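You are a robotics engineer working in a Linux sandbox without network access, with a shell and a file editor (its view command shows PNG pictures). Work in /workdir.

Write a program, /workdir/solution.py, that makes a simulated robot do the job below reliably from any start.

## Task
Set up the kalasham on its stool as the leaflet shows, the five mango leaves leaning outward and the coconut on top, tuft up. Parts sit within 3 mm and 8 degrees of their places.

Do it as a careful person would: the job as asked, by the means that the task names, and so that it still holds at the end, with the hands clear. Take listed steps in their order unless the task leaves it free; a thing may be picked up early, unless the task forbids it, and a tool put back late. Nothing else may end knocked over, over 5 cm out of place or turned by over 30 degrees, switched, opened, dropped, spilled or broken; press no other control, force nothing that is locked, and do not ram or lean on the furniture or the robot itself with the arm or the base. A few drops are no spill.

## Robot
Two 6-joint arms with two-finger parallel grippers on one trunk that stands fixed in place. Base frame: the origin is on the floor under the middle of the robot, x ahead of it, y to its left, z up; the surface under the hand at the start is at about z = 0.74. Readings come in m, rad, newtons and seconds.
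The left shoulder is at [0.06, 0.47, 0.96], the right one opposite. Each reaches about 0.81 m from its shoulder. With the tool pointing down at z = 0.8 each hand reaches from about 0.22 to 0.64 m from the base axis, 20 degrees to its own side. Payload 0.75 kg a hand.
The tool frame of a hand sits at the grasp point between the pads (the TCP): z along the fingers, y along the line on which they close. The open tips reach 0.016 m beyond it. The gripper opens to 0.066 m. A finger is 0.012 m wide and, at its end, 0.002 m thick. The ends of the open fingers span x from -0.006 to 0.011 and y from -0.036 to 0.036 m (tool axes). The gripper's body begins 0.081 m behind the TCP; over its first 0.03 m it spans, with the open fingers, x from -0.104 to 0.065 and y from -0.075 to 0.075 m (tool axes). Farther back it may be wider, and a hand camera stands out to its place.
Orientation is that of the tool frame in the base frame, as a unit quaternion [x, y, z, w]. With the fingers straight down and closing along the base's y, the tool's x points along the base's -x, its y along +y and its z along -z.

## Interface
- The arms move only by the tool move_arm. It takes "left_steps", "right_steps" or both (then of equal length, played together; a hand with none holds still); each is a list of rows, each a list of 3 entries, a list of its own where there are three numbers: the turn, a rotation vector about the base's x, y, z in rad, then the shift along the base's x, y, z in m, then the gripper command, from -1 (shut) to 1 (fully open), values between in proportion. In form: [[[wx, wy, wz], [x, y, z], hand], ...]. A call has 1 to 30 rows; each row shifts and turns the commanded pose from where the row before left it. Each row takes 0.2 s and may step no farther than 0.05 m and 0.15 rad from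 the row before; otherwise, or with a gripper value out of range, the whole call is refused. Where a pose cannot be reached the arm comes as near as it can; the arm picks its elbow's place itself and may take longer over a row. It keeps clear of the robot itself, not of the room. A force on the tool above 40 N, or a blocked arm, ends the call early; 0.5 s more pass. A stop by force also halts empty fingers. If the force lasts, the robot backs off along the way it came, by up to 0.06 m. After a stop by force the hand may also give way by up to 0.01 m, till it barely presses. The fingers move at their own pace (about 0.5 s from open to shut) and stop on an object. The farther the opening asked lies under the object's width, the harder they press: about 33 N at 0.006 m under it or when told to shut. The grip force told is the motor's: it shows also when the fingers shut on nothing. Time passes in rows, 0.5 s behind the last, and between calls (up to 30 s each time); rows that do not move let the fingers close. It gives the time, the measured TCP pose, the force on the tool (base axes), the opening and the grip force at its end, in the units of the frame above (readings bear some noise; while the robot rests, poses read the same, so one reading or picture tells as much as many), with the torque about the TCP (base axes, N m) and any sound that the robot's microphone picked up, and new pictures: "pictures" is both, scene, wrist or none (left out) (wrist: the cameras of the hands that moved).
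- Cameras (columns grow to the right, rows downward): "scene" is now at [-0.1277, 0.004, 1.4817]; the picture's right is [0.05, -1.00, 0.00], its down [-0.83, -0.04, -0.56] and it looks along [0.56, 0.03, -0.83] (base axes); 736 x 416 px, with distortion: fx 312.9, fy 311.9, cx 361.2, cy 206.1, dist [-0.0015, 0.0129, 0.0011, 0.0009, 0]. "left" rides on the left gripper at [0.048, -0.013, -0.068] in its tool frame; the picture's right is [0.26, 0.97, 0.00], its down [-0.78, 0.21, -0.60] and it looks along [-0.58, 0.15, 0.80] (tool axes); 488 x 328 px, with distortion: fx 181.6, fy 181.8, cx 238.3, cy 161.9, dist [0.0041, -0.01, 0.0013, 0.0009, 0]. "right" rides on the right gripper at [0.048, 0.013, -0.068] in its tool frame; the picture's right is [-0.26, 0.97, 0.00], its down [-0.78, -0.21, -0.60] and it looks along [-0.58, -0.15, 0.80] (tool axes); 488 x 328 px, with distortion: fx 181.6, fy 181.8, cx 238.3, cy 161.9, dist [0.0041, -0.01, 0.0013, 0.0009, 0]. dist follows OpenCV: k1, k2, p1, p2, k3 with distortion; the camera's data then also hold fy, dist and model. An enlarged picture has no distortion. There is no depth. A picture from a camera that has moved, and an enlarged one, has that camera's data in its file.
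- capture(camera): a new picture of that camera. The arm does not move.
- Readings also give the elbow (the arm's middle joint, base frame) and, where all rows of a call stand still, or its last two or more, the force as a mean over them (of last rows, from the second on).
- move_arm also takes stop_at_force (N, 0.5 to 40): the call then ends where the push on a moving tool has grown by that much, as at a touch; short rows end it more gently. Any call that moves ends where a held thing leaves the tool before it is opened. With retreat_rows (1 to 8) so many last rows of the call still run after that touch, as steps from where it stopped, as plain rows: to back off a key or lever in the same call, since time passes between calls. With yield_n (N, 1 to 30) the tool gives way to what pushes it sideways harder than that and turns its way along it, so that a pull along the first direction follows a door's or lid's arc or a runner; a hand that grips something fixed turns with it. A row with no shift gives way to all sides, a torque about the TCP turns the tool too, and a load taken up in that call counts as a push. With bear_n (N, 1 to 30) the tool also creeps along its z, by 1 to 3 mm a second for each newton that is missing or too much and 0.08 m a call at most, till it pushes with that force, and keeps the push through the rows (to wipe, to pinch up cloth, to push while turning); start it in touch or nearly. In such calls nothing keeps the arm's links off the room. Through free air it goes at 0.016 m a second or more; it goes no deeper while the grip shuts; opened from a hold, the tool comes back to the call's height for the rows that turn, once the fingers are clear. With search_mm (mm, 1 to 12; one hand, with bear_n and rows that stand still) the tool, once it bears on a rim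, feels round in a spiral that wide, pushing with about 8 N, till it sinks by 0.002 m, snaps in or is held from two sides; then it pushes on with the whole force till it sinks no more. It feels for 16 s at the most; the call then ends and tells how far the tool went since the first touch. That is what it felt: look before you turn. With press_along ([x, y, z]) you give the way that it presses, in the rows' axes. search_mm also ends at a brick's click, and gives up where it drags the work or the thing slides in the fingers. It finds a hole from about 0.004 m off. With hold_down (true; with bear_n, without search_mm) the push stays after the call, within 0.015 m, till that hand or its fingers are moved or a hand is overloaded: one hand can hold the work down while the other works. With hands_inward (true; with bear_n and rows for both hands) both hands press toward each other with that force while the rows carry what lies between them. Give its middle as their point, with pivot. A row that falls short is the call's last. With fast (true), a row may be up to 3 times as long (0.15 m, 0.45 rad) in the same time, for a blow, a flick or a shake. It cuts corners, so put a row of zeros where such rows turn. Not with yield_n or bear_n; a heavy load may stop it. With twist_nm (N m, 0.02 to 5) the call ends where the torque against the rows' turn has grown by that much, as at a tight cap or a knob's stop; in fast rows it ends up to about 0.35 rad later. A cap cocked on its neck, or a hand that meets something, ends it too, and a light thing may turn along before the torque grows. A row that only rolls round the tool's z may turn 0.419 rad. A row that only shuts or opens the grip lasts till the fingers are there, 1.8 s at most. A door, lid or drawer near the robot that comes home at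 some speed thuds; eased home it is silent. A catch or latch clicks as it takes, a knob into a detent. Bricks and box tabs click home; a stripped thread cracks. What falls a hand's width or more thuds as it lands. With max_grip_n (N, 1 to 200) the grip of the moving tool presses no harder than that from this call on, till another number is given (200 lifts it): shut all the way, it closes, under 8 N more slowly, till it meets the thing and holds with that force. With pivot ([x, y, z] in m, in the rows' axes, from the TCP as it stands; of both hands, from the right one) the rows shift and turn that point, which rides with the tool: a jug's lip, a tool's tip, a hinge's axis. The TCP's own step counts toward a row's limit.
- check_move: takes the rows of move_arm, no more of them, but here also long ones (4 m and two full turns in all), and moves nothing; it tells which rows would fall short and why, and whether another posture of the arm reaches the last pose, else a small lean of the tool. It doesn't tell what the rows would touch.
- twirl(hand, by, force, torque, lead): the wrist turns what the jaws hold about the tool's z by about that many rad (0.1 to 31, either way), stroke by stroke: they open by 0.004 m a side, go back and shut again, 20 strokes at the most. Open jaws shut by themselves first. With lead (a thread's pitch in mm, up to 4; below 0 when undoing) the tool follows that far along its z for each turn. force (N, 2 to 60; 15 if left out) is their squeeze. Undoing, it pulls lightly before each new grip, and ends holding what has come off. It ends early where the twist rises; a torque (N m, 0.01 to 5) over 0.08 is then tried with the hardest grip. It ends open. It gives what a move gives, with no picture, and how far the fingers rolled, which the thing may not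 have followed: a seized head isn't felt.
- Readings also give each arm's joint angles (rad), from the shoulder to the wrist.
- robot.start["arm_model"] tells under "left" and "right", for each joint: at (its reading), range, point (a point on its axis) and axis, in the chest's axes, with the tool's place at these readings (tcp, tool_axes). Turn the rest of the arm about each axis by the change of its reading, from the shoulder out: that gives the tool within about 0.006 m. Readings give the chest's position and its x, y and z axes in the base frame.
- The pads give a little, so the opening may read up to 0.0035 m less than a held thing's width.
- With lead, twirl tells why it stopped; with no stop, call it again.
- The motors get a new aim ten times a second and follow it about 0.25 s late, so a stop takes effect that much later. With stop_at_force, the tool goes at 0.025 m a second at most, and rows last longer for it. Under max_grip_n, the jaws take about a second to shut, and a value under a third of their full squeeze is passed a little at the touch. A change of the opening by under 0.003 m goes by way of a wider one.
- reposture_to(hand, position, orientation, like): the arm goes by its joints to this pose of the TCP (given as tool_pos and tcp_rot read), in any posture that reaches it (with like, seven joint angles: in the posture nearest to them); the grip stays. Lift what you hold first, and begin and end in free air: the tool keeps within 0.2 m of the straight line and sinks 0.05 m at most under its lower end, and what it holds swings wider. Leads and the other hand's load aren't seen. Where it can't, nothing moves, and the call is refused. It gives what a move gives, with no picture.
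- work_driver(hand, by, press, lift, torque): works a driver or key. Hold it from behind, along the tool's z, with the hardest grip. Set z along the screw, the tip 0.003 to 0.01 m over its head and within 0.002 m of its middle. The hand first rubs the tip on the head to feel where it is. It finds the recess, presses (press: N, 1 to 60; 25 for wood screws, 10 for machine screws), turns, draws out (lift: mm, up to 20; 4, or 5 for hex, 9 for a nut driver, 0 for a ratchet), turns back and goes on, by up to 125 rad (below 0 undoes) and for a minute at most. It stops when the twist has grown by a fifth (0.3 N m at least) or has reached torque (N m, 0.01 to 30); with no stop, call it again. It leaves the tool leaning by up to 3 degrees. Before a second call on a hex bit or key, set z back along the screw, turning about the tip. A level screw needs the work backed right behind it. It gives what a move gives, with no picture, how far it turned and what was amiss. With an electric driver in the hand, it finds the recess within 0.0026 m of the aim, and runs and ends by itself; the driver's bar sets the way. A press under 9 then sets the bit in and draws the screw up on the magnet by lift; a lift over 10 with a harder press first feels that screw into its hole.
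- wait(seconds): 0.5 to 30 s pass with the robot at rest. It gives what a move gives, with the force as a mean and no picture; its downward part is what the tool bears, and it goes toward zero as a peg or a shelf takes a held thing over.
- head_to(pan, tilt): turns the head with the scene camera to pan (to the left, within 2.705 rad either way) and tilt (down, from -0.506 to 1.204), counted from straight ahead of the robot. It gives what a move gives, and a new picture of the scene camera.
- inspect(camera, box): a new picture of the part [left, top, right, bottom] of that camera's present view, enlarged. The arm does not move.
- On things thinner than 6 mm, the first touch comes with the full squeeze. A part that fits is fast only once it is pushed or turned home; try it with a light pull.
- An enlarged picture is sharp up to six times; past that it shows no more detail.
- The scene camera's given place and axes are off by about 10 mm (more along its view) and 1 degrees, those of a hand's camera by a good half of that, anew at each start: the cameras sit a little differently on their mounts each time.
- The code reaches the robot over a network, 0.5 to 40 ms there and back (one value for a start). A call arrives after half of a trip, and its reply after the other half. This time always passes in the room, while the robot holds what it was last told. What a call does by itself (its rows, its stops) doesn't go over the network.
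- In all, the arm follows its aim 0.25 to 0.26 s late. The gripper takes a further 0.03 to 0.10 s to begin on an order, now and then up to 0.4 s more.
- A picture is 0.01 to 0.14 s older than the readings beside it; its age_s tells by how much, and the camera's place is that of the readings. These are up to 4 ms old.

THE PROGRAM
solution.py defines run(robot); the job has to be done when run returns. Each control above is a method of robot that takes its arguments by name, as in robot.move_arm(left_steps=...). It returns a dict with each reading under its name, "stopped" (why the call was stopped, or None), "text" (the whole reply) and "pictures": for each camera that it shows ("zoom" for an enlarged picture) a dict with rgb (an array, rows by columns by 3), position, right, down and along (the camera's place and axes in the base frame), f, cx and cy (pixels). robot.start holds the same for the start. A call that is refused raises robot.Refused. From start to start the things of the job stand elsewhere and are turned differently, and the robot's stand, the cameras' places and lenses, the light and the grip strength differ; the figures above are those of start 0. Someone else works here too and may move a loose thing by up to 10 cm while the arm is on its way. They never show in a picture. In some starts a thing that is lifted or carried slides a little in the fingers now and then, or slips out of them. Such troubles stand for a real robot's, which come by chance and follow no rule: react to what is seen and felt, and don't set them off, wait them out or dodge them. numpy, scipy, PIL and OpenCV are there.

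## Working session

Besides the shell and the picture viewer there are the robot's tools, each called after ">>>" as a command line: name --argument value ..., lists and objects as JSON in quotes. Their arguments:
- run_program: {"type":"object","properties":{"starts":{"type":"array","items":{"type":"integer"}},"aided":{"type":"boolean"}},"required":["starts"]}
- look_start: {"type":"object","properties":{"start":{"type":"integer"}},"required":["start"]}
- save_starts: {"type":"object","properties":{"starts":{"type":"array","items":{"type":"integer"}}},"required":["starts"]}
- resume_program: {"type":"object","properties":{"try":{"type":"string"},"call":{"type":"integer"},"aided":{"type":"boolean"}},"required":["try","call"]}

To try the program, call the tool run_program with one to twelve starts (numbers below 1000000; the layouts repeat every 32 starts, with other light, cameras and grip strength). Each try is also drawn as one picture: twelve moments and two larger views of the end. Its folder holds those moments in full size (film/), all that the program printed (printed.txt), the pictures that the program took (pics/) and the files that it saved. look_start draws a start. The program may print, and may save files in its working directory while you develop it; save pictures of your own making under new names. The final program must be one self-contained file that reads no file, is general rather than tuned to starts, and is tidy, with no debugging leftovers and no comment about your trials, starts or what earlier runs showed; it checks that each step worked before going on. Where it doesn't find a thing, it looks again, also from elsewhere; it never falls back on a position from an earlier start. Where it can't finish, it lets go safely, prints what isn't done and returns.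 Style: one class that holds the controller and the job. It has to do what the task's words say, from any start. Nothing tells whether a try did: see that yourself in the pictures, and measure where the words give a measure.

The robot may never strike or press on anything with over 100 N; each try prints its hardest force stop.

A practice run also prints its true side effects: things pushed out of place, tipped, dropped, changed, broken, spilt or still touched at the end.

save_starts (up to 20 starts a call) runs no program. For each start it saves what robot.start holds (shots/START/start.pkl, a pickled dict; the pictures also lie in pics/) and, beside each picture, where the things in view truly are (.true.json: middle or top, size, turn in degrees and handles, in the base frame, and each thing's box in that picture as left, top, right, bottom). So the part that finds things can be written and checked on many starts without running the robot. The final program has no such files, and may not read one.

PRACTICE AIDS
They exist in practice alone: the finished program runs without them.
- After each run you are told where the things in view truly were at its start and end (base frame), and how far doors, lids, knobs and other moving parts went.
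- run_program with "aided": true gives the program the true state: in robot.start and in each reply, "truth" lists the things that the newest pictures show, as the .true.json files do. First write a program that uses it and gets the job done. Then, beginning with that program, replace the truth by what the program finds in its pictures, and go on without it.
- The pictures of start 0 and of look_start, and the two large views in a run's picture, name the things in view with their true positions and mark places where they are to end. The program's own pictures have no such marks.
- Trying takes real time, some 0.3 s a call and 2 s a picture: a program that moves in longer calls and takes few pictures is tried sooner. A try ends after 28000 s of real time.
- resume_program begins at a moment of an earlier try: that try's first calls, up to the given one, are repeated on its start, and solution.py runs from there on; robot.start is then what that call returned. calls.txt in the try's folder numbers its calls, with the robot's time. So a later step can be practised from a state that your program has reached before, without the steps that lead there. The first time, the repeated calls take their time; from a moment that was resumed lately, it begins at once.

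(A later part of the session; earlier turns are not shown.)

```bash
cd /workdir; ls; ls src dev; wc -l src/*; cat dev/build.sh
```

```text
dev
pics
runs
shots
solution.py
src
start0
dev:
a4.py
base.py
brief.sh
build.sh
c1.pkl
c1.py
c2.py
c3.py
c4.pkl
c4.py
c5.py
c6.py
c7.py
cal.pkl
cal0.py
cal1.py
cal2.py
cal3.py
cal4.py
cal5.py
dots.py
dry.py
e1.py
e2.py
e3.py
e4.py
e5.py
ed.py
f1.py
f2.py
f3.py
fake.py
fits.py
g1.py
g2.py
g3.py
g4.py
g5.py
g6.py
geo.pkl
geo0.py
grip.pkl
log.sh
mont.py
off.py
p1.py
rec.py
refit.py
s1.py
s2.py
s3.py
snap.py
surv.pkl
t1.py
t2.py
tools.py

src:
a_math.py
b_arm.py
c_solids.py
d_vision.py
e_dots.py
f_find.py
g_grasps.py
m_core.py
n_route.py
o_calib.py
p_look.py
q_plan.py
r_skills.py
t_job.py
z_run.py
   120 src/a_math.py
    70 src/b_arm.py
   352 src/c_solids.py
   246 src/d_vision.py
   111 src/e_dots.py
   256 src/f_find.py
   128 src/g_grasps.py
   178 src/m_core.py
   125 src/n_route.py
    56 src/o_calib.py
   188 src/p_look.py
   132 src/q_plan.py
   294 src/r_skills.py
   141 src/t_job.py
     6 src/z_run.py
  2403 total
#!/bin/sh
# usage: dev/build.sh [experiment]   (no argument: the final program)
cd /workdir
if [ -n "$1" ]; then cat src/[a-y]_*.py dev/rec.py dev/$1.py > solution.py; else cat src/[a-z]_*.py > solution.py; fi
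python3 -c "compile(open('solution.py').read(),'solution.py','exec')"
```

```bash
cd /workdir; cat src/r_skills.py
```

```text
    # ------------------------------------------------------------ taking, passing and setting down

    def approach(self, hand, name, grasp):
        """Brings the open fingers before a part, where that hand's camera sees it well, and measures it again."""
        T, middle = self.where(name), self.middle(name)
        before_it = back(T @ grasp['at'], STANDOFF)
        tools = [turned(back(before_it, far), turn, middle)
                 for far, turn in zip(self.random.uniform(0, 0.03, 60), self.random.normal(0, 20 * DEG, (60, 3)))]
        q, straight = postures(self.arm[hand], np.array(tools)), self.reach(hand, before_it)
        things = self.obstacles(hand)
        q = q[(slack(q) > 0.05) & (travel(q, straight) < 0.17) & (self.clearance(hand, q, things, WIDEST) > 6 * MM)]
        self.opening[hand] = WIDEST if len(q) else grasp['opening']
        others = [thing for thing in things if length((thing[1] - T).ravel()) > 1e-9]
        focus = carry(T @ grasp['at'], FINGERTIP)
        post = self.best_view(hand, q[:16], [(self.shape(name), T)], focus, others, straight)[0] if len(q) else straight
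        self.go(hand, post, still=3)
        own, head = self.views((hand, 'scene'), self.extent(name), name)
        worth, = self.measure({name: doubt(3 * MM, 4 * DEG)}, [dict(own, doubt=doubt(0, 0)), dict(head, doubt=VIEW_DOUBT[1])])
        if worth < SURE:
            raise Setback(f'the {kind_of(name)} is not where it was')

    def pinch(self, hand, tool, grasp):
        """Goes in to a tool frame and shuts the fingers."""
        self.opening[hand] = grasp['opening']
        self.go(hand, self.reach(hand, back(tool, 45 * MM)), still=2)
        self.settle(hand, back(tool, 22 * MM), tool, limit=1.1 * MM)
        self.glide(hand, back(tool, 11 * MM), tool, still=2)
        self.grip(hand, 0)
        if abs(self.width(hand) - grasp['width']) > 6 * MM or self.width(hand) < (grasp['width'] - 2 * MM) / 2:
            width = self.width(hand)
            self.let_go(hand, grasp['opening'])
            raise Setback(f'the fingers shut to {width / MM:.0f} mm instead of {grasp["width"] / MM:.0f}')

    def let_go(self, hand, opening):
        """Opens the fingers and draws them back."""
        if self.held[hand] is not None:
            name = self.held[hand][0]
            if self.held[OTHER[hand]] is None or self.held[OTHER[hand]][0] != name:
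                self.at[name] = self.where(name)
        self.held[hand] = None
        self.grip(hand, opening)
        tool = linkage(self.arm[hand], self.wanted[hand])[0]
        way = np.array([back(tool, far * MM) for far in (10, 20, 32, 45)])
        self.glide(hand, *way[slack(postures(self.arm[hand], way)) > -0.05], pace=0.25)

    def come_to(self, name):
        """Brings a hand before a loose part. Gives the hand, its grasp and the part's frame as that hand sees it."""
        _, hand, grasp = self.best_grasp(name, self.at[name])
        for _ in range(3):
            if hand is None:
                raise Setback(f'there is no way to grasp the {kind_of(name)}')
            self.rest(OTHER[hand])
            self.approach(hand, name, grasp)
            seen = self.at[name]
            sunk = lowered(self.shape(name), seen, -UP, self.ground())[2, 3] - seen[2, 3]
            sunk = sunk if -3 * MM < sunk < 6 * MM else 0
            self.at[name] = raised(seen, sunk)
            looker, (_, hand, grasp) = hand, self.best_grasp(name, self.at[name], loyalty=3)
            if hand == looker and travel(postures(self.arm[hand], back(seen @ grasp['at'], STANDOFF)), self.wanted[hand]) < 0.25:
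                return hand, grasp, seen
        raise Setback(f'no grasp of the {kind_of(name)} stays possible')

    def take(self, name):
        """Picks a loose part up. A grasp that fails is remembered."""
        hand, grasp, seen = self.come_to(name)
        self.tried.append(seen @ grasp['at'])
        self.pinch(hand, seen @ grasp['at'], grasp)
        if name in self.done:
            self.done.remove(name)
        self.held[hand] = (name, inverse(grasp['holds']))
        self.lift(hand, grasp['opening'], self.at.pop(name))
        self.tried.pop()

    def draw_out(self, hand):
        """Draws a leaf up out of its slot, in a grip too light to wedge it there."""
        tool = self.tool(hand)
        self.play(hand, [], still=4, max_grip_n=5)
        for step in range(9):
            risen = (self.tool(hand) - tool)[2, 3]
            if risen > 17 * MM:
                return self.play(hand, [], still=5, max_grip_n=200)
            q = self.reach(hand, raised(tool, risen + 4 * MM))
            self.play(hand, [q + (0.2 + 0.05 * step) * SAG * levers(self.arm[hand], q, FINGERTIP)], still=2)
        self.glide(hand, self.tool(hand))
        self.play(hand, [], still=1, max_grip_n=200)
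        raise Setback('the leaf is stuck in its slot')

    def lift(self, hand, opening, T):
        """Lifts what the fingers have shut on from a frame. If it is stuck or not held well, it is let go again."""
        name, tool = self.held[hand][0], self.tool(hand)
        low, high = raised(tool, 25 * MM), shifted(tool, rise(kind_of(name), T))
        try:
            if name in LEAVES and T[2, 2] > 0.97:
                self.draw_out(hand)
            self.glide(hand, low, high, pace=0.25, still=3)
            self.learn(hand, 0.7)
            if not self.check_load(hand):
                self.go(hand, self.reach(hand, high))
                self.glide(hand, low, raised(tool, 3 * MM), pace=0.25)
                raise Setback(f'the {kind_of(name)} is not in the hand as it should be')
        except Setback:
            self.let_go(hand, opening)
            self.at[name] = T
            raise

    def show(self, hand):
        """Raises and turns a hand so that the head sees more of its load."""
        (name, G), tool = self.held[hand], self.tool(hand)
        tools = [raised(turned(tool, turn, tool[:3, 3]), 50 * MM) for turn in self.random.normal(0, 35 * DEG, (80, 3))]
        q = postures(self.arm[hand], np.array(tools))
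        q = q[(slack(q) > 0.08) & (travel(q, self.wanted[hand]) < 0.35)]
        q = q[self.clearance(hand, q, self.obstacles(hand), carried=self.held[hand]) > 12 * MM][:12]

        def doubt_left(posture):
            limbs = self.limbs(hand, posture)
            T = limbs[0][1] @ G
            return blur(self.insight('scene', self.head, [(self.shape(name), T)], carry(T, self.shape(name)['middle']), limbs))

        if len(q):
            self.go(hand, min(q, key=doubt_left), still=3)

    def check_load(self, hand):
        """Measures how a part lies in the fingers. Gives whether it was seen there."""
        for attempt in range(3):
            if self.width(hand) < EMPTY:
                break
            if attempt:
                self.show(hand)
            if self.measure_load(hand, (30 + 30 * attempt) * MM):
                return True
        return False

    def measure_load(self, hand, margin):
        name, G = self.held[hand]
        tool, shape = self.tool(hand), self.shape(name)
        views = self.views((hand, 'scene'), self.extent(name, margin), name)
        views = [dict(views[0], doubt=doubt(0.3 * MM, 0)), dict(views[1], doubt=VIEW_DOUBT[1])]
        best = dict(worth=0)
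        for swung in (0, 18, -18, 36, -36, 60, -60, 90, -90):
            T = turned(tool @ G, tool[:3, 1] * swung * DEG, carry(tool, FINGERTIP))
            spread = swinging(tool, carry(T, shape['middle']), 2 * MM, 7 * DEG)
            (result,), moved = fit([(shape, T, spread)], views)
            best = max(best, rated(kind_of(name), shape, result, moved), key=lambda item: item['worth'])
            if best['worth'] > 0.55:
                break
        if best['worth'] > SURE:
            self.note(name, best['T'])
        return best['worth'] > SURE

    def centre_marigold(self):
        """Grips the marigold where it lies askew on the pot, holds it level just over its seat and lets it go."""
        hand, grasp, seen = self.come_to('marigold')
        self.pinch(hand, seen @ grasp['at'], grasp)
        tool = raised(self.seat_for('marigold'), 4 * MM) @ grasp['at']
        self.glide(hand, raised(self.tool(hand), 3 * MM), raised(tool, 2 * MM), tool, still=2)
        for _ in range(2):
            if length(self.miss(hand, tool, FINGERTIP)) > MM:
                self.learn(hand, 0.8)
                self.glide(hand, tool, still=2)
        self.let_go(hand, grasp['opening'])
        self.at['marigold'] = self.seat_for('marigold')
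        self.done.append('marigold')
        self.review()

    def pass_over(self, giver):
        """Passes a leaf to the other hand. Gives whether a way to do so was found."""
        name, taker = self.held[giver][0], OTHER[giver]
        plan = self.meeting(giver)
        if plan is None:
            return False
        q, grasp = plan
        self.rest(taker)
        self.go(giver, q, still=3)
        self.approach(taker, name, grasp)
        self.pinch(taker, self.where(name) @ grasp['at'], grasp)
        self.held[taker] = (name, inverse(grasp['holds']))
        self.let_go(giver, self.width(giver) + 12 * MM)
        self.rest(giver)
        if not self.check_load(taker):
            raise Setback('the leaf was not passed on as it should be')
        return True

    def put_down(self, hand):
        """Sets a hand's load down on the felt."""
        name, G = self.held[hand]
        goal = self.spare_place(hand)
        if goal is None:
            raise Setback(f'there is no place to put the {kind_of(name)} down')
        tool = goal @ inverse(G)
        self.go(hand, self.reach(hand, raised(tool, 40 * MM)), still=3)
        self.settle(hand, raised(tool, 12 * MM), tool, limit=2 * MM)
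        self.glide(hand, raised(tool, -MM), still=2)
        self.let_go(hand, self.width(hand) + 10 * MM)

    def measure_on(self, name, posts, shift, turn):
        """Measures a part together with what it is to sit on. Gives whether both were made out."""
        support = SEATS[kind_of(name)].support
        views = self.looks(posts, np.vstack([self.extent(name, 8 * MM), self.extent(support, 5 * MM)]))
        return min(self.measure(paired(name, shift, turn), self.veiled(views, name, support))) > SURE

    def misfit(self, name):
        """How far a part is beside its seat, how far above it, and by what angle it is off."""
        T, seat = self.where(name), self.seat_for(name)
        return length((T - seat)[:2, 3]), (T - seat)[2, 3], gap(T, seat)[1]

    def line_up(self, hand, seat, lead, posts, extra=0):
        """Brings a held part over its seat, shifted by a lead, and measures it there. Gives its height over the
        seat, the change of posture per metre of height, and by how many times the allowed it would miss going down.

        The shoulder alone does the lowering, as the other joints would stick and slip on the way."""
        name, G = self.held[hand]
        way, foot = SEATS[kind_of(name)], UP * self.shape(name)['skin'][:, 2].min()
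        point, tool = carry(G, foot), shifted(seat, lead + way.entry * UP) @ inverse(G)
        q = self.reach(hand, tool)
        lift = np.eye(6)[1] / levers(self.arm[hand], q, point)[1]
        hover = raised(linkage(self.arm[hand], q + (way.hover - way.entry) * lift)[0], extra)
        self.settle(hand, hover, raised(hover, -10 * MM), point, 0.7 * MM + extra / 8)
        if not self.measure_on(name, posts, 1.5 * MM + extra / 14, (2 + extra / (7 * MM)) * DEG):
            raise Setback(f'the {kind_of(name)} and the {way.support} cannot be made out together')
        seat = shifted(self.seat_for(name), lead)
        height = (carry(self.where(name), foot) - carry(seat, foot))[2]
        entering = linkage(self.arm[hand], self.posture(hand) - (height - way.entry) * lift)[0] @ self.held[hand][1]
        aside = length((carry(entering, foot) - carry(seat, foot))[:2])
        return height, lift, max(aside / (0.8 * MM), gap(entering, seat)[1] / way.lean)

    def bring(self, hand, seat):
        """Carries a part to well over its seat. Gives whether it still lies in the fingers as it did."""
        name, G = self.held[hand]
        self.go(hand, self.reach(hand, raised(seat, SEATS[kind_of(name)].hover + 30 * MM) @ inverse(G)), still=3)
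        if name in HEAVY and not self.check_load(hand):
            raise Setback(f'the {kind_of(name)} is not in the hand as it should be')
        return angle(G[:3, 2], self.held[hand][1][:3, 2]) < 6 * DEG

    def posts_for(self, hand, seat):
        """Posts from which a held part is seen well together with its seat, out of the way of the arm that holds it."""
        name, G = self.held[hand]
        shape, way = self.shape(name), SEATS[kind_of(name)]
        high, tool, low = (raised(seat, height) @ inverse(G) for height in (way.hover + 30 * MM, way.hover, way.drop))
        arm = [limb for T in (high, low) for limb in self.limbs(hand, self.reach(hand, T))]
        arm += self.limbs(hand, self.reach(hand, back(low, 45 * MM)))[1:]
        parts, things = [(shape, tool @ G), (self.shape(way.support), self.at[way.support])], self.solids(way.support)
        focus = carry(raised(seat, way.hover - 4 * MM), UP * shape['skin'][:, 2].min())
        own = self.insight(hand, tool @ self.arm[hand]['mount'], parts, focus, things + [(arm[0][0], tool)])
        posts = self.lookouts(OTHER[hand], parts, focus, things + arm, own)
        return posts + [(hand, None)] * int(blur(own) < 5 or len(posts) < 2)

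    def place(self, hand, seat, posts):
        """Lines a held part up over its seat, by what the cameras see, lowers it and lets it go.

        The pot and the collar have some play, which is used to keep them over the middle of the stool."""
        name = self.held[hand][0]
        way, stacked = SEATS[kind_of(name)], name in ('pot', 'collar')
        lead = limited(-self.astray.get(way.support, 0 * UP), 0.6 * MM) * stacked
        self.line_up(hand, seat, lead, posts, 14 * MM)
        for attempt in range(10):
            height, lift, miss = self.line_up(hand, self.seat_for(name), lead, posts)
            if miss > 1 + 0.15 * attempt:
                continue
            hover = self.wanted[hand]
            self.move(hand, [hover - (height - (way.drop or -1.5 * MM)) * lift], 0.1, still=2)
            if way.drop:
                break
            seen = self.measure_on(name, posts, 2 * MM, 3 * DEG)
            aside, above, _ = self.misfit(name)
            if name in LEAVES and aside < 3 * MM and above < way.stuck:
                self.move(hand, [self.wanted[hand] - np.clip(2 * above - 2 * MM, 0, 8 * MM) * lift], 0.1, still=1)
                break
            if name not in LEAVES and seen and aside < 1.8 * MM and above < way.stuck:
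                if not stacked or length(self.offset(name)) < (1.2 + 0.2 * attempt) * MM:
                    break
                lead = limited(lead - 0.6 * self.offset(name), MM)
            self.move(hand, [hover + 0.2 * height * lift], 0.15, still=1)
        else:
            raise Setback(f'the {kind_of(name)} does not go into its place')
        self.let_go(hand, self.width(hand) + 10 * MM)

    def offset(self, name):
        """How far a part is beside the middle of the stool, summed up through its supports."""
        own = (self.where(name) - self.seat_for(name))[:3, 3] * [1, 1, 0]
        return own + self.astray.get(SEATS[kind_of(name)].support, 0)

    def sits_well(self, name):
        """Whether a part is where it belongs; a leaf that is down in its socket can't be far off."""
        aside, above, turn = self.misfit(name)
        if name in LEAVES:
            return aside < 4 * MM and above < 2.6 * MM and turn < 9 * DEG
        return aside < 2.5 * MM and abs(above) < 2.2 * MM and turn < (7.5 if name == 'collar' else 4) * DEG

    def seated(self, name, posts):
        """Measures a part that has been let go on its support. Gives whether it sits well."""
        self.at[name] = self.seat_for(name)
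        seen = self.measure_on(name, posts, 3 * MM, 5 * DEG)
        self.astray[name] = self.offset(name)
        return seen and self.sits_well(name)
```

```bash
cd /workdir; cat src/t_job.py src/z_run.py src/q_plan.py src/g_grasps.py
```

```text
    # ------------------------------------------------------------ the job

    def on_stool(self, name):
        return length((self.middle(name) - self.at['stool'][:3, 3])[:2]) < 0.1 and self.middle(name)[2] > self.at['stool'][2, 3]

    def easiest(self, names):
        return min(names, key=lambda name: self.best_grasp(name, self.at[name])[0]) if len(names) > 1 else names[0]

    def fetch(self, name):
        """Gets the part, or one like it, into a hand."""
        alike = [other for other in PARTS if kind_of(other) == kind_of(name) and other not in self.done]
        if not any(other in self.at for other in alike):
            self.search(name)
        known = [other for other in alike if other in self.at]
        known = [other for other in known if self.on_stool(other)] or self.locate(self.easiest(known))
        if not known:
            raise Setback(f'the {kind_of(name)} is not where it was')
        self.take(self.easiest(known))

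    def advance(self, name):
        """Takes the job one step toward having a part in its place."""
        hand = next((hand for hand in HANDS if self.held[hand]), None)
        above = [other for other in self.done if stage(other) > stage(name) and other != 'marigold']
        if hand is None and name == 'marigold' and name in self.at and max(self.misfit(name)[:2]) < 12 * MM:
            return self.centre_marigold()
        if hand is None:
            return self.take(above[-1]) if above else self.fetch(name)
        held, G = self.held[hand]
        if stage(held) != stage(name):
            return self.put_down(hand)
        seats = self.next_seats(held)
        cost, = self.placing(hand, held, inverse(G)[None], np.array([self.width(hand)]))
        cost += self.carrying(hand, held, self.wanted[hand], seats @ inverse(G))
        seat = seats[cost.argmin()]
        if cost.min() == np.inf:
            if held not in LEAVES or not self.pass_over(hand):
                self.put_down(hand)
        elif self.bring(hand, seat):
            posts = self.posts_for(hand, seat)
            self.place(hand, seat, posts)
            self.done.append(held)
            if not self.seated(held, posts):
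                raise Setback(f'the {kind_of(held)} does not sit well')

    def judge(self, name, views):
        """Measures a part that should be in its place. Gives whether it sits well, or None if it isn't there."""
        support = SEATS[kind_of(name)].support
        if support not in self.at:
            return None
        self.at[name] = self.seat_for(name)
        shown = [outline(view, self.shape(name), self.at[name])[0] for view in self.veiled(views, name)]
        if sum(map(len, shown)) < 45:
            return True
        if name == 'collar':
            self.at[name] = best_turn(self.shape(name), self.at[name], np.arange(-36, 36, 9), self.veiled(views, name)[:1])['T']
        if self.measure(paired(name, 2.5 * MM, 4 * DEG), self.veiled(views, name, support), 5)[0] > SURE:
            return self.sits_well(name)
        return None

    def review(self):
        """Measures the stool and all that stands on it; what is amiss in three looks counts as not done."""
        free = [hand for hand in HANDS if not self.held[hand]]
        for hand in free:
            self.rest(hand)
        self.follow_stool()
        doubtful, askew = sorted(self.done, key=stage), {}
        for _ in range(3):
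            if not doubtful:
                break
            hand = max(free, key=lambda hand: SIDE[hand] * self.at['stool'][1, 3] + self.random.uniform(0, 0.1))
            top = [name for name in doubtful if stage(name) >= stage(doubtful[-1]) - 1]
            posts = self.lookouts(hand, [(self.shape(name), self.at[name]) for name in top],
                                  np.mean([self.at[name][:3, 3] for name in top], 0),
                                  self.solids(*top) + self.limbs(OTHER[hand]) + self.loads())
            views = self.looks(posts, np.vstack([self.extent(name) for name in ['stool'] + self.done]))
            self.rest(hand)
            for name in list(doubtful):
                verdict = self.judge(name, views)
                if verdict:
                    doubtful.remove(name)
                elif verdict is not None:
                    askew[name] = self.at[name]
        for name in doubtful:
            self.done.remove(name)
            del self.at[name]
            if name in askew:
                self.at[name] = askew[name]

    def recover(self):
        """After a setback: finds out what the hands still hold and what still stands."""
        for hand in HANDS:
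            if self.width(hand) < EMPTY:
                self.held[hand] = None
        if all(self.held.values()):
            giver = min(HANDS, key=self.width)
            self.let_go(giver, self.width(giver) + 12 * MM)
        for hand in HANDS:
            if self.held[hand]:
                self.rest(OTHER[hand])
                self.rest(hand)
                self.check_load(hand)
        self.review()

    def work(self):
        """Goes on till all sits well, or till it has been set back too often."""
        setbacks, shaken, reviewed = 0, False, set()
        for _ in range(150):
            try:
                todo = [name for name in PARTS if name not in self.done]
                if not self.ready:
                    self.prepare()
                elif shaken:
                    self.recover()
                    shaken, reviewed = False, set(self.done)
                elif todo in ([], ['coconut']) and reviewed != set(self.done):
                    self.review()
                    reviewed = set(self.done)
                elif todo:
                    self.advance(todo[0])
                else:
                    break
            except Setback as setback:
                self.report(f'Setback: {setback}.')
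                setbacks, shaken = setbacks + 1, self.ready
                if setbacks > self.patience:
                    break

    def finish(self):
        """Puts down what the hands still hold, takes them clear and tells how far the job has got."""
        for hand in HANDS:
            for _ in range(3):
                with suppress(Setback):
                    if self.held[hand]:
                        self.put_down(hand)
                    self.rest(hand)
                    break
        missing = [name for name in PARTS if name not in self.done]
        self.report('Not in place: ' + ', '.join(missing) + '.' if missing else 'The kalasham is set up.')

    def report(self, text):
        print(text)


def run(robot):
    job = Kalasham(robot)
    job.work()
    job.finish()
    # ------------------------------------------------------------ planning

    def seats(self, name):
        """The frames that a part may have in its place; a support that isn't in its own counts as being there."""
        kind, support = kind_of(name), SEATS[kind_of(name)].support
        base = self.at[support] if support in ['stool'] + self.done else self.seats(support)[0]
        base = base @ frame(p=SEATS[kind].height * UP)
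        if kind == 'leaf':
            taken = [self.at[other][:3, 3] for other in self.done if other in LEAVES and other != name]
            return np.array([T for T in base @ SOCKETS if all(length(T[:3, 3] - p) > 25 * MM for p in taken)])
        # One socket is to face the robot, as nearly as can be with a leaf pointing to a side of the stool.
        ahead = spin(2, np.pi + wrap(bearing(self.at['stool'][:3, 0]), 18 * DEG))
        return frame(ahead @ symmetries(kind)[:, :3, :3], base[:3, 3])

    def next_seats(self, name):
        """The seats to choose from now: the far sockets come first, as other leaves would bar the way to them."""
        seats = self.seats(name)
        far = (seats[:, 0, 3] > self.at['stool'][0, 3] + 20 * MM) & (name in LEAVES)
        return seats[far] if far.any() else seats

    def seat_for(self, name):
        """The seat that is nearest to a part as it is now."""
        seats, T = self.seats(name), self.where(name)
        if name == 'collar':
            seats = seats[0] @ frame(spin(2, np.arange(20) * 18 * DEG))
        seat = seats[length((seats - T).reshape(-1, 16)).argmin()]
        if kind_of(name) in ('leaf', 'collar'):
            return seat
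        return frame(swing(T[:3, 2], seat[:3, 2]) @ T[:3, :3], seat[:3, 3])

    def ease(self, hand, ways, things, opening):
        """What it costs the tool to pass each row of frames: infinite where joints or room don't allow it."""
        q = postures(self.arm[hand], np.stack(ways, 1))
        spare = np.minimum(slack(q).min(1), 0.9 - np.ptp(q, axis=1).max(1))
        free, opening = np.where(spare > 0.04, 1.0, 0.0), np.broadcast_to(opening, len(q))
        for key in range(len(ways)):
            live = np.flatnonzero(free > 0)
            free[live] = np.minimum(free[live], self.clearance(hand, q[live, key], things, opening[live]))
        return np.where(free > 0, np.exp(-np.abs(spare) / 0.15) + np.exp(-np.abs(free) / (2.5 * MM)), np.inf)

    def placing(self, hand, name, holds, widths, goals=None):
        """The cost of setting a part down, for each way to hold it and each goal (its seats if none are given)."""
        seat = SEATS[kind_of(name)]
        hover, drop = (seat.hover, seat.drop) if goals is None else (10 * MM, 0)
        goals = self.next_seats(name) if goals is None else goals
        tools = raised(goals @ holds[:, None], drop).reshape(-1, 4, 4)
        ways = [tools, raised(tools, hover - drop), raised(tools, hover - drop + 30 * MM), back(tools, 20 * MM),
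                back(tools, 45 * MM)]
        opening = np.repeat(np.minimum(widths + 10 * MM, WIDEST), len(goals))
        return self.ease(hand, ways, self.solids(name), opening).reshape(len(holds), len(goals))

    def carrying(self, hand, name, start, tools):
        """The cost of carrying a part from postures to tool frames."""
        end = postures(self.arm[hand], tools)
        return 0.3 * travel(start, end) + (3 * self.sway(hand, start, end, (start + end) / 2) if name in HEAVY else 0)

    def best_grasp(self, name, T, hands=HANDS, loyalty=0.3):
        """The cost, hand and grasp to take a part at a frame; best is one that can seat it without a change of grip."""
        kind = kind_of(name)
        grasps = all_round(kind, self.grasps[kind], T)
        things = self.solids(name) + [(self.shape(name), T)]
        tools, best = T @ grasps['at'], (np.inf, None, None)
        for failed in self.tried:
            grasps['cost'] = grasps['cost'] + 1.5 * np.exp(-length(tools[:, :3, 3] - failed[:3, 3]) / (15 * MM)
                                                           - angle(tools[:, :3, 2], failed[:3, 2]) / (30 * DEG))
        for hand in hands:
            cost = self.ease(hand, [back(tools, far) for far in (0, 10 * MM, 25 * MM, STANDOFF)], things, grasps['opening'])
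            lifted = postures(self.arm[hand], shifted(tools, rise(kind, T)))
            live = np.flatnonzero((cost < np.inf) & (slack(lifted) > 0.04))
            if not len(live):
                continue
            usable = subset(grasps, live)
            _, first, like = np.unique(usable['number'], return_index=True, return_inverse=True)
            onward = self.placing(hand, name, usable['holds'][first], usable['width'][first])[like]
            onward += self.carrying(hand, name, lifted[live, None], self.next_seats(name) @ usable['holds'][:, None])
            way = travel(postures(self.arm[hand], back(tools[live], STANDOFF)), self.wanted[hand])
            cost = cost[live] + usable['cost'] + onward.min(1, initial=DETOUR) + loyalty * way
            if cost.min() < best[0]:
                best = (cost.min(), hand, subset(usable, cost.argmin()))
        return best

    def meeting(self, giver):
        """A posture in which a hand can pass on what it holds, and the other hand's grasp; or None."""
        (name, G), taker = self.held[giver], OTHER[giver]
        grasps, giving = self.grasps[kind_of(name)], inverse(G)
        gripper = [(make_fingers(self.width(giver) + 12 * MM), giving), (make_housing(), giving)]
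        free = np.min([gripper_room(back(grasps['at'], far), grasps['opening'], gripper) for far in (0, 20 * MM)], 0)
        own = np.min([gripper_room(back(grasps['at'], far), grasps['opening'], [(self.shape(name), np.eye(4))])
                      for far in (0, 20 * MM)], 0)
        keep = (free > 4 * MM) & (own > 2 * MM)
        grasps = subset(grasps, keep)
        cost = grasps['cost'] + np.exp(1 - free[keep] / (4 * MM))
        cost += self.placing(taker, name, grasps['at'], grasps['width']).min(1, initial=DETOUR)
        grasps, cost = subset(grasps, np.argsort(cost)[:24]), np.sort(cost)[:24]
        spots = self.random.uniform((0.33, -0.3, 0.86), (0.55, 0.3, 1.0), (5000, 3))
        spots = spots[length((spots - self.at['stool'][:3, 3])[:, :2]) > 0.17]
        R = Rotation.from_quat(self.random.standard_normal((len(spots), 4))).as_matrix()
        frames = frame(R, spots - R @ self.shape(name)['middle'])
        frames = frames[slack(postures(self.arm[giver], frames @ giving)) > 0.15]
        mine, theirs = postures(self.arm[giver], frames @ giving), postures(self.arm[taker], frames[:, None] @ grasps['at'])
        total = (cost + np.exp(-slack(theirs) / 0.15) + (np.exp(-slack(mine) / 0.15) + 2 * frames[:, 2, 3]
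                                                         + 0.3 * travel(mine, self.wanted[giver]))[:, None])
        for i, j in zip(*np.unravel_index(np.argsort(total, None)[:60], total.shape)):
            grasp, tool = subset(grasps, j), frames[i:i + 1] @ giving
            taking = frames[i:i + 1] @ grasp['at']
            if (self.ease(taker, [taking, back(taking, STANDOFF)], self.solids() + self.limbs(giver, mine[i])[2:], WIDEST)
                    + self.ease(giver, [tool, back(tool, STANDOFF)], self.solids(), WIDEST))[0] < np.inf:
                return mine[i], dict(grasp, holds=grasp['at'])
        return None

    def spare_place(self, hand):
        """A frame on the felt at which a hand can set its load down and it can be taken up better; or None."""
        name, G = self.held[hand]
        shape, board = self.shape(name), self.at['board']
        R = spin(2, np.arange(12) * 30 * DEG) @ spin(1, RESTS[kind_of(name)][0][0] * DEG)
        if kind_of(name) in ('ring', 'marigold'):
            R = np.vstack([R, R @ spin(0, np.pi)])
        askew = np.repeat([0, 2], [len(R), 12])
        R = np.vstack([R, R[:12] @ R[0].T @ self.where(name)[:3, :3]])
        x, y = combinations(np.linspace(-0.12, 0.12, 7), np.linspace(-0.34, 0.34, 18))
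        spots = carry(board, np.column_stack([x, y, 0 * x]))
        rim = spots[:, None] + circle(shape['reach'] * 0.8, 5 * MM, 16)[0]
        spots = spots[room(np.hstack([rim, spots[:, None] + 5 * MM * UP]), self.solids(*FURNITURE), 0.05).min(1) > 12 * MM]
        heights = -((shape['skin'] - shape['middle']) @ R[:, 2].T).min(0)
        goals = frame(R, spots[:, None] + heights[:, None] * UP - R @ shape['middle']).reshape(-1, 4, 4)
        cost = self.placing(hand, name, inverse(G)[None], np.array([self.width(hand)]), goals).reshape(len(spots), -1) + askew
        usable = np.flatnonzero(cost.min(1) < np.inf)
        near = length(spots[usable] - self.at['stool'][:3, 3]) + self.random.uniform(0, 0.12, len(usable))
        options = [(cost[i].min(), goals[i * len(R) + cost[i].argmin()]) for i in usable[np.argsort(near)[:10]]]
        return min(options, key=lambda option: option[0] + self.best_grasp(name, option[1], loyalty=0)[0],
                   default=(0, None))[1]

# ---------------------------------------------------------------- grasps and seats

LEAVES = tuple(f'leaf{number}' for number in range(1, 6))
PARTS = ('ring', 'pot', 'marigold', 'collar') + LEAVES + ('coconut',)
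HEAVY = ('pot', 'collar', 'coconut')
FURNITURE = ('table', 'board', 'wall', 'trunk')
# For each part: what it sits on and how high; the heights over its seat at which it is lined up, has to be
# centred and is let go; how far over its seat it may stick and still slide in; how far it may lean as it goes in.
Seat = namedtuple('Seat', 'support height hover entry drop stuck lean')
SEATS = {kind: Seat(support, *np.array(sizes) * MM, lean * DEG) for kind, support, *sizes, lean in (
    ('ring', 'stool', 4.2, 11, 5, 0, 4.2, 2.0), ('pot', 'ring', 3.2, 13, 1, 0, 2.5, 1.0),
    ('marigold', 'pot', 72.8, 42, 35, 35, 0, 3.0), ('collar', 'pot', 83.4, 20, 2, 0, 2.5, 2.0),
    ('leaf', 'collar', 18.0, 20, 11, 0, 7.5, 2.5), ('coconut', 'collar', 13.0, 14, 1, 0, 2.5, 1.5))}
SOCKETS = frame(spin(2, np.arange(5) * 72 * DEG)) @ frame(p=(44.5 * MM, 0, 0))
FINGERTIP = np.array([3, 0, 16]) * MM
STANDOFF, LIFT = 60 * MM, 60 * MM
DETOUR = 4.5


def kind_of(name):
    return name.rstrip('0123456789')


def stage(name):
    """The step of the leaflet that a part belongs to."""
    return list(SEATS).index(kind_of(name))


def back(T, distance):
    """Tool frames drawn back along their fingers."""
    return T @ frame(p=-distance * UP)


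def raised(T, height):
    return shifted(T, height * UP)


def paired(name, shift, turn):
    """The doubts about a part and about what it sits on."""
    support = SEATS[kind_of(name)].support
    return {name: doubt(shift, turn), support: doubt(1.5 * MM, 0.3 * DEG if support in ('stool', 'ring') else DEG)}


def symmetries(kind):
    """The turns that leave a part looking the same."""
    count = dict(leaf=1, collar=5).get(kind, 24)
    turns = spin(2, np.arange(count) * 2 * np.pi / count)
    return frame(np.vstack([turns, turns @ spin(0, np.pi)]) if kind in ('ring', 'marigold') else turns)


def pinches(kind, shape):
    """Ways to pinch a part (mm, degrees): point, closing line, approach, turns about the closing line,
    depths of the fingertips, width and cost."""
    leans = (0, 15, -15, 30, -30, 42, -42)
    if kind == 'ring':
        return [((32.5 - abs(lean) / 40, lean * (0.115 + abs(lean) / 420), 5), EX, -UP, (lean,), (7, 4), 5 + abs(lean) / 10,
                 (lean / 45) ** 2) for lean in leans]
    if kind == 'pot':
        flare = spin(1, 34 * DEG)
        return ([((0, 0, 84 - turn / 7), EY, EX, (turn,), (4,), 61, 1 + abs(turn) / 30) for turn in (-8, 0, 8, 15, 21)]
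                + [((29.6, 0, 94.6), flare[:, 0], -flare[:, 2], leans[:5], (5, 3), 3, 0)])
    if kind == 'marigold':
        return [((43.8, 0, 0), spin(1, a * DEG)[:, 0], -spin(1, a * DEG)[:, 2], leans, (5, 3), 16, a / 100)
                for a in (0, 10, 20, 45, 60, 70)]
    if kind == 'collar':
        between = heading(36 * DEG)
        return [((44.5, 0, 28), EX, -UP, leans, (6, 3.5), 9, 0), ((44.5, 0, 28), EY, -UP, leans + (55,), (6, 3.5), 14.4, 4.5),
                ((21.4, 0, 6), EX, UP, leans[:5], (6, 3.5), 3, 1), (45 * between + 17.5 * UP, UP, -between, leans[:3], (6,), 3, 1)]
    if kind == 'coconut':
        return [((0, 0, 119), EY, -UP, range(0, 151, 15), (10, 6), 28, 0)]
    found = [((0, 0, 19), EX, EY, (0, 30, -30, 180, 150, 210), (6, 3.5), 3, 1.5),
             ((0, 0, 19), EY, EX, range(-15, 76, 15), (6, 3.5), 8, 1.5)]
    for i in (28, 56, 84, 112):
        point, along = shape['spine'][i] / MM, shape['along'][i]
        found.append((point, np.cross(along, EY), EY, range(-45, 226, 15), (6, 0, -5), 2, i / 200))
        if 40 < i < 90:
            found.append((point, EY, np.cross(EY, along), range(-45, 46, 15), (6, 3), 2 * shape['half'][i] / MM, 1.0))
    return found


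def make_grasps(kind, shape):
    """Arrays of grasps: "at" (the tool in the part's frame), "opening", "width" and "cost"."""
    rows = []
    for point, closing, approach, turns, depths, width, cost in pinches(kind, shape):
        for turn, depth, roll in zip(*combinations(turns, depths, (1, -1))):
            R = axes(rot(closing * turn * DEG) @ approach, roll * closing)
            opening = min((width + dict(collar=12, pot=12).get(kind, 16)) * MM, WIDEST)
            rows.append((frame(R, np.array(point) * MM + depth * MM * R[:, 2] - R @ FINGERTIP), opening, width * MM,
                         cost + (depths[0] - depth) / 14))
    return dict(zip(('at', 'opening', 'width', 'cost'), map(np.array, zip(*rows))))


def subset(grasps, which):
    return {key: column[which] for key, column in grasps.items()}


def rise(kind, T):
    """The shift that lifts a part off its place; a coconut that lies is stood up by its tuft."""
    lying = T[:3, 2] - UP if kind == 'coconut' and T[2, 2] < 0.8 else 0 * UP
    return LIFT * UP - lying * [0.06, 0.06, 0.06]


def all_round(kind, grasps, T):
    """The grasps of a part at a frame with all their like ones; "holds" is the tool's frame once the part is lifted.

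    A leaf is light enough to roll into fingers that meet it askew, but in a slot it jams unless it is pulled
    close to its stem. A coconut that lies swings round between the fingers till it hangs."""
    if kind != 'leaf':
        turns = symmetries(kind)
        turn, number = combinations(range(len(turns)), range(len(grasps['at'])))
        at = holds = turns[turn] @ grasps['at'][number]
        if kind == 'coconut' and T[2, 2] < 0.8:
            up, line, tips = T[2, :3], at[:, :3, 1], carry(at, FINGERTIP)
            hang = np.arctan2(np.cross(up, UP) @ line.T, up[2])
            R = Rotation.from_rotvec(line * (hang - np.clip(hang, -20 * DEG, 20 * DEG))[:, None]).as_matrix()
            holds, number = frame(R @ at[:, :3, :3], tips - R @ at[:, :3, :3] @ FINGERTIP), np.arange(len(at))
        return dict(subset(grasps, number % len(grasps['at'])), at=at, holds=holds, number=number)
    slotted = T[2, 2] > 0.97
    skew, number = combinations((0,) if slotted else (0, 14, -14, 28, -28), range(len(grasps['at'])))
    grasps = subset(grasps, number)
    at, tips = grasps['at'], carry(grasps['at'], FINGERTIP)
    R = Rotation.from_rotvec(unit(np.cross(at[:, :3, 1], EY)) * (skew * DEG)[:, None]).as_matrix()
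    return subset(dict(grasps, at=frame(R @ at[:, :3, :3], tips - R @ at[:, :3, :3] @ FINGERTIP), holds=at, number=number,
                       opening=grasps['opening'] + np.abs(skew) * 0.35 * MM,
                       cost=grasps['cost'] + (skew / 28) ** 2 + slotted * np.abs(tips[:, 0]) / (3 * MM)),
                  (skew == 0) | (np.abs(at[:, 1, 1]) < 0.5))
```

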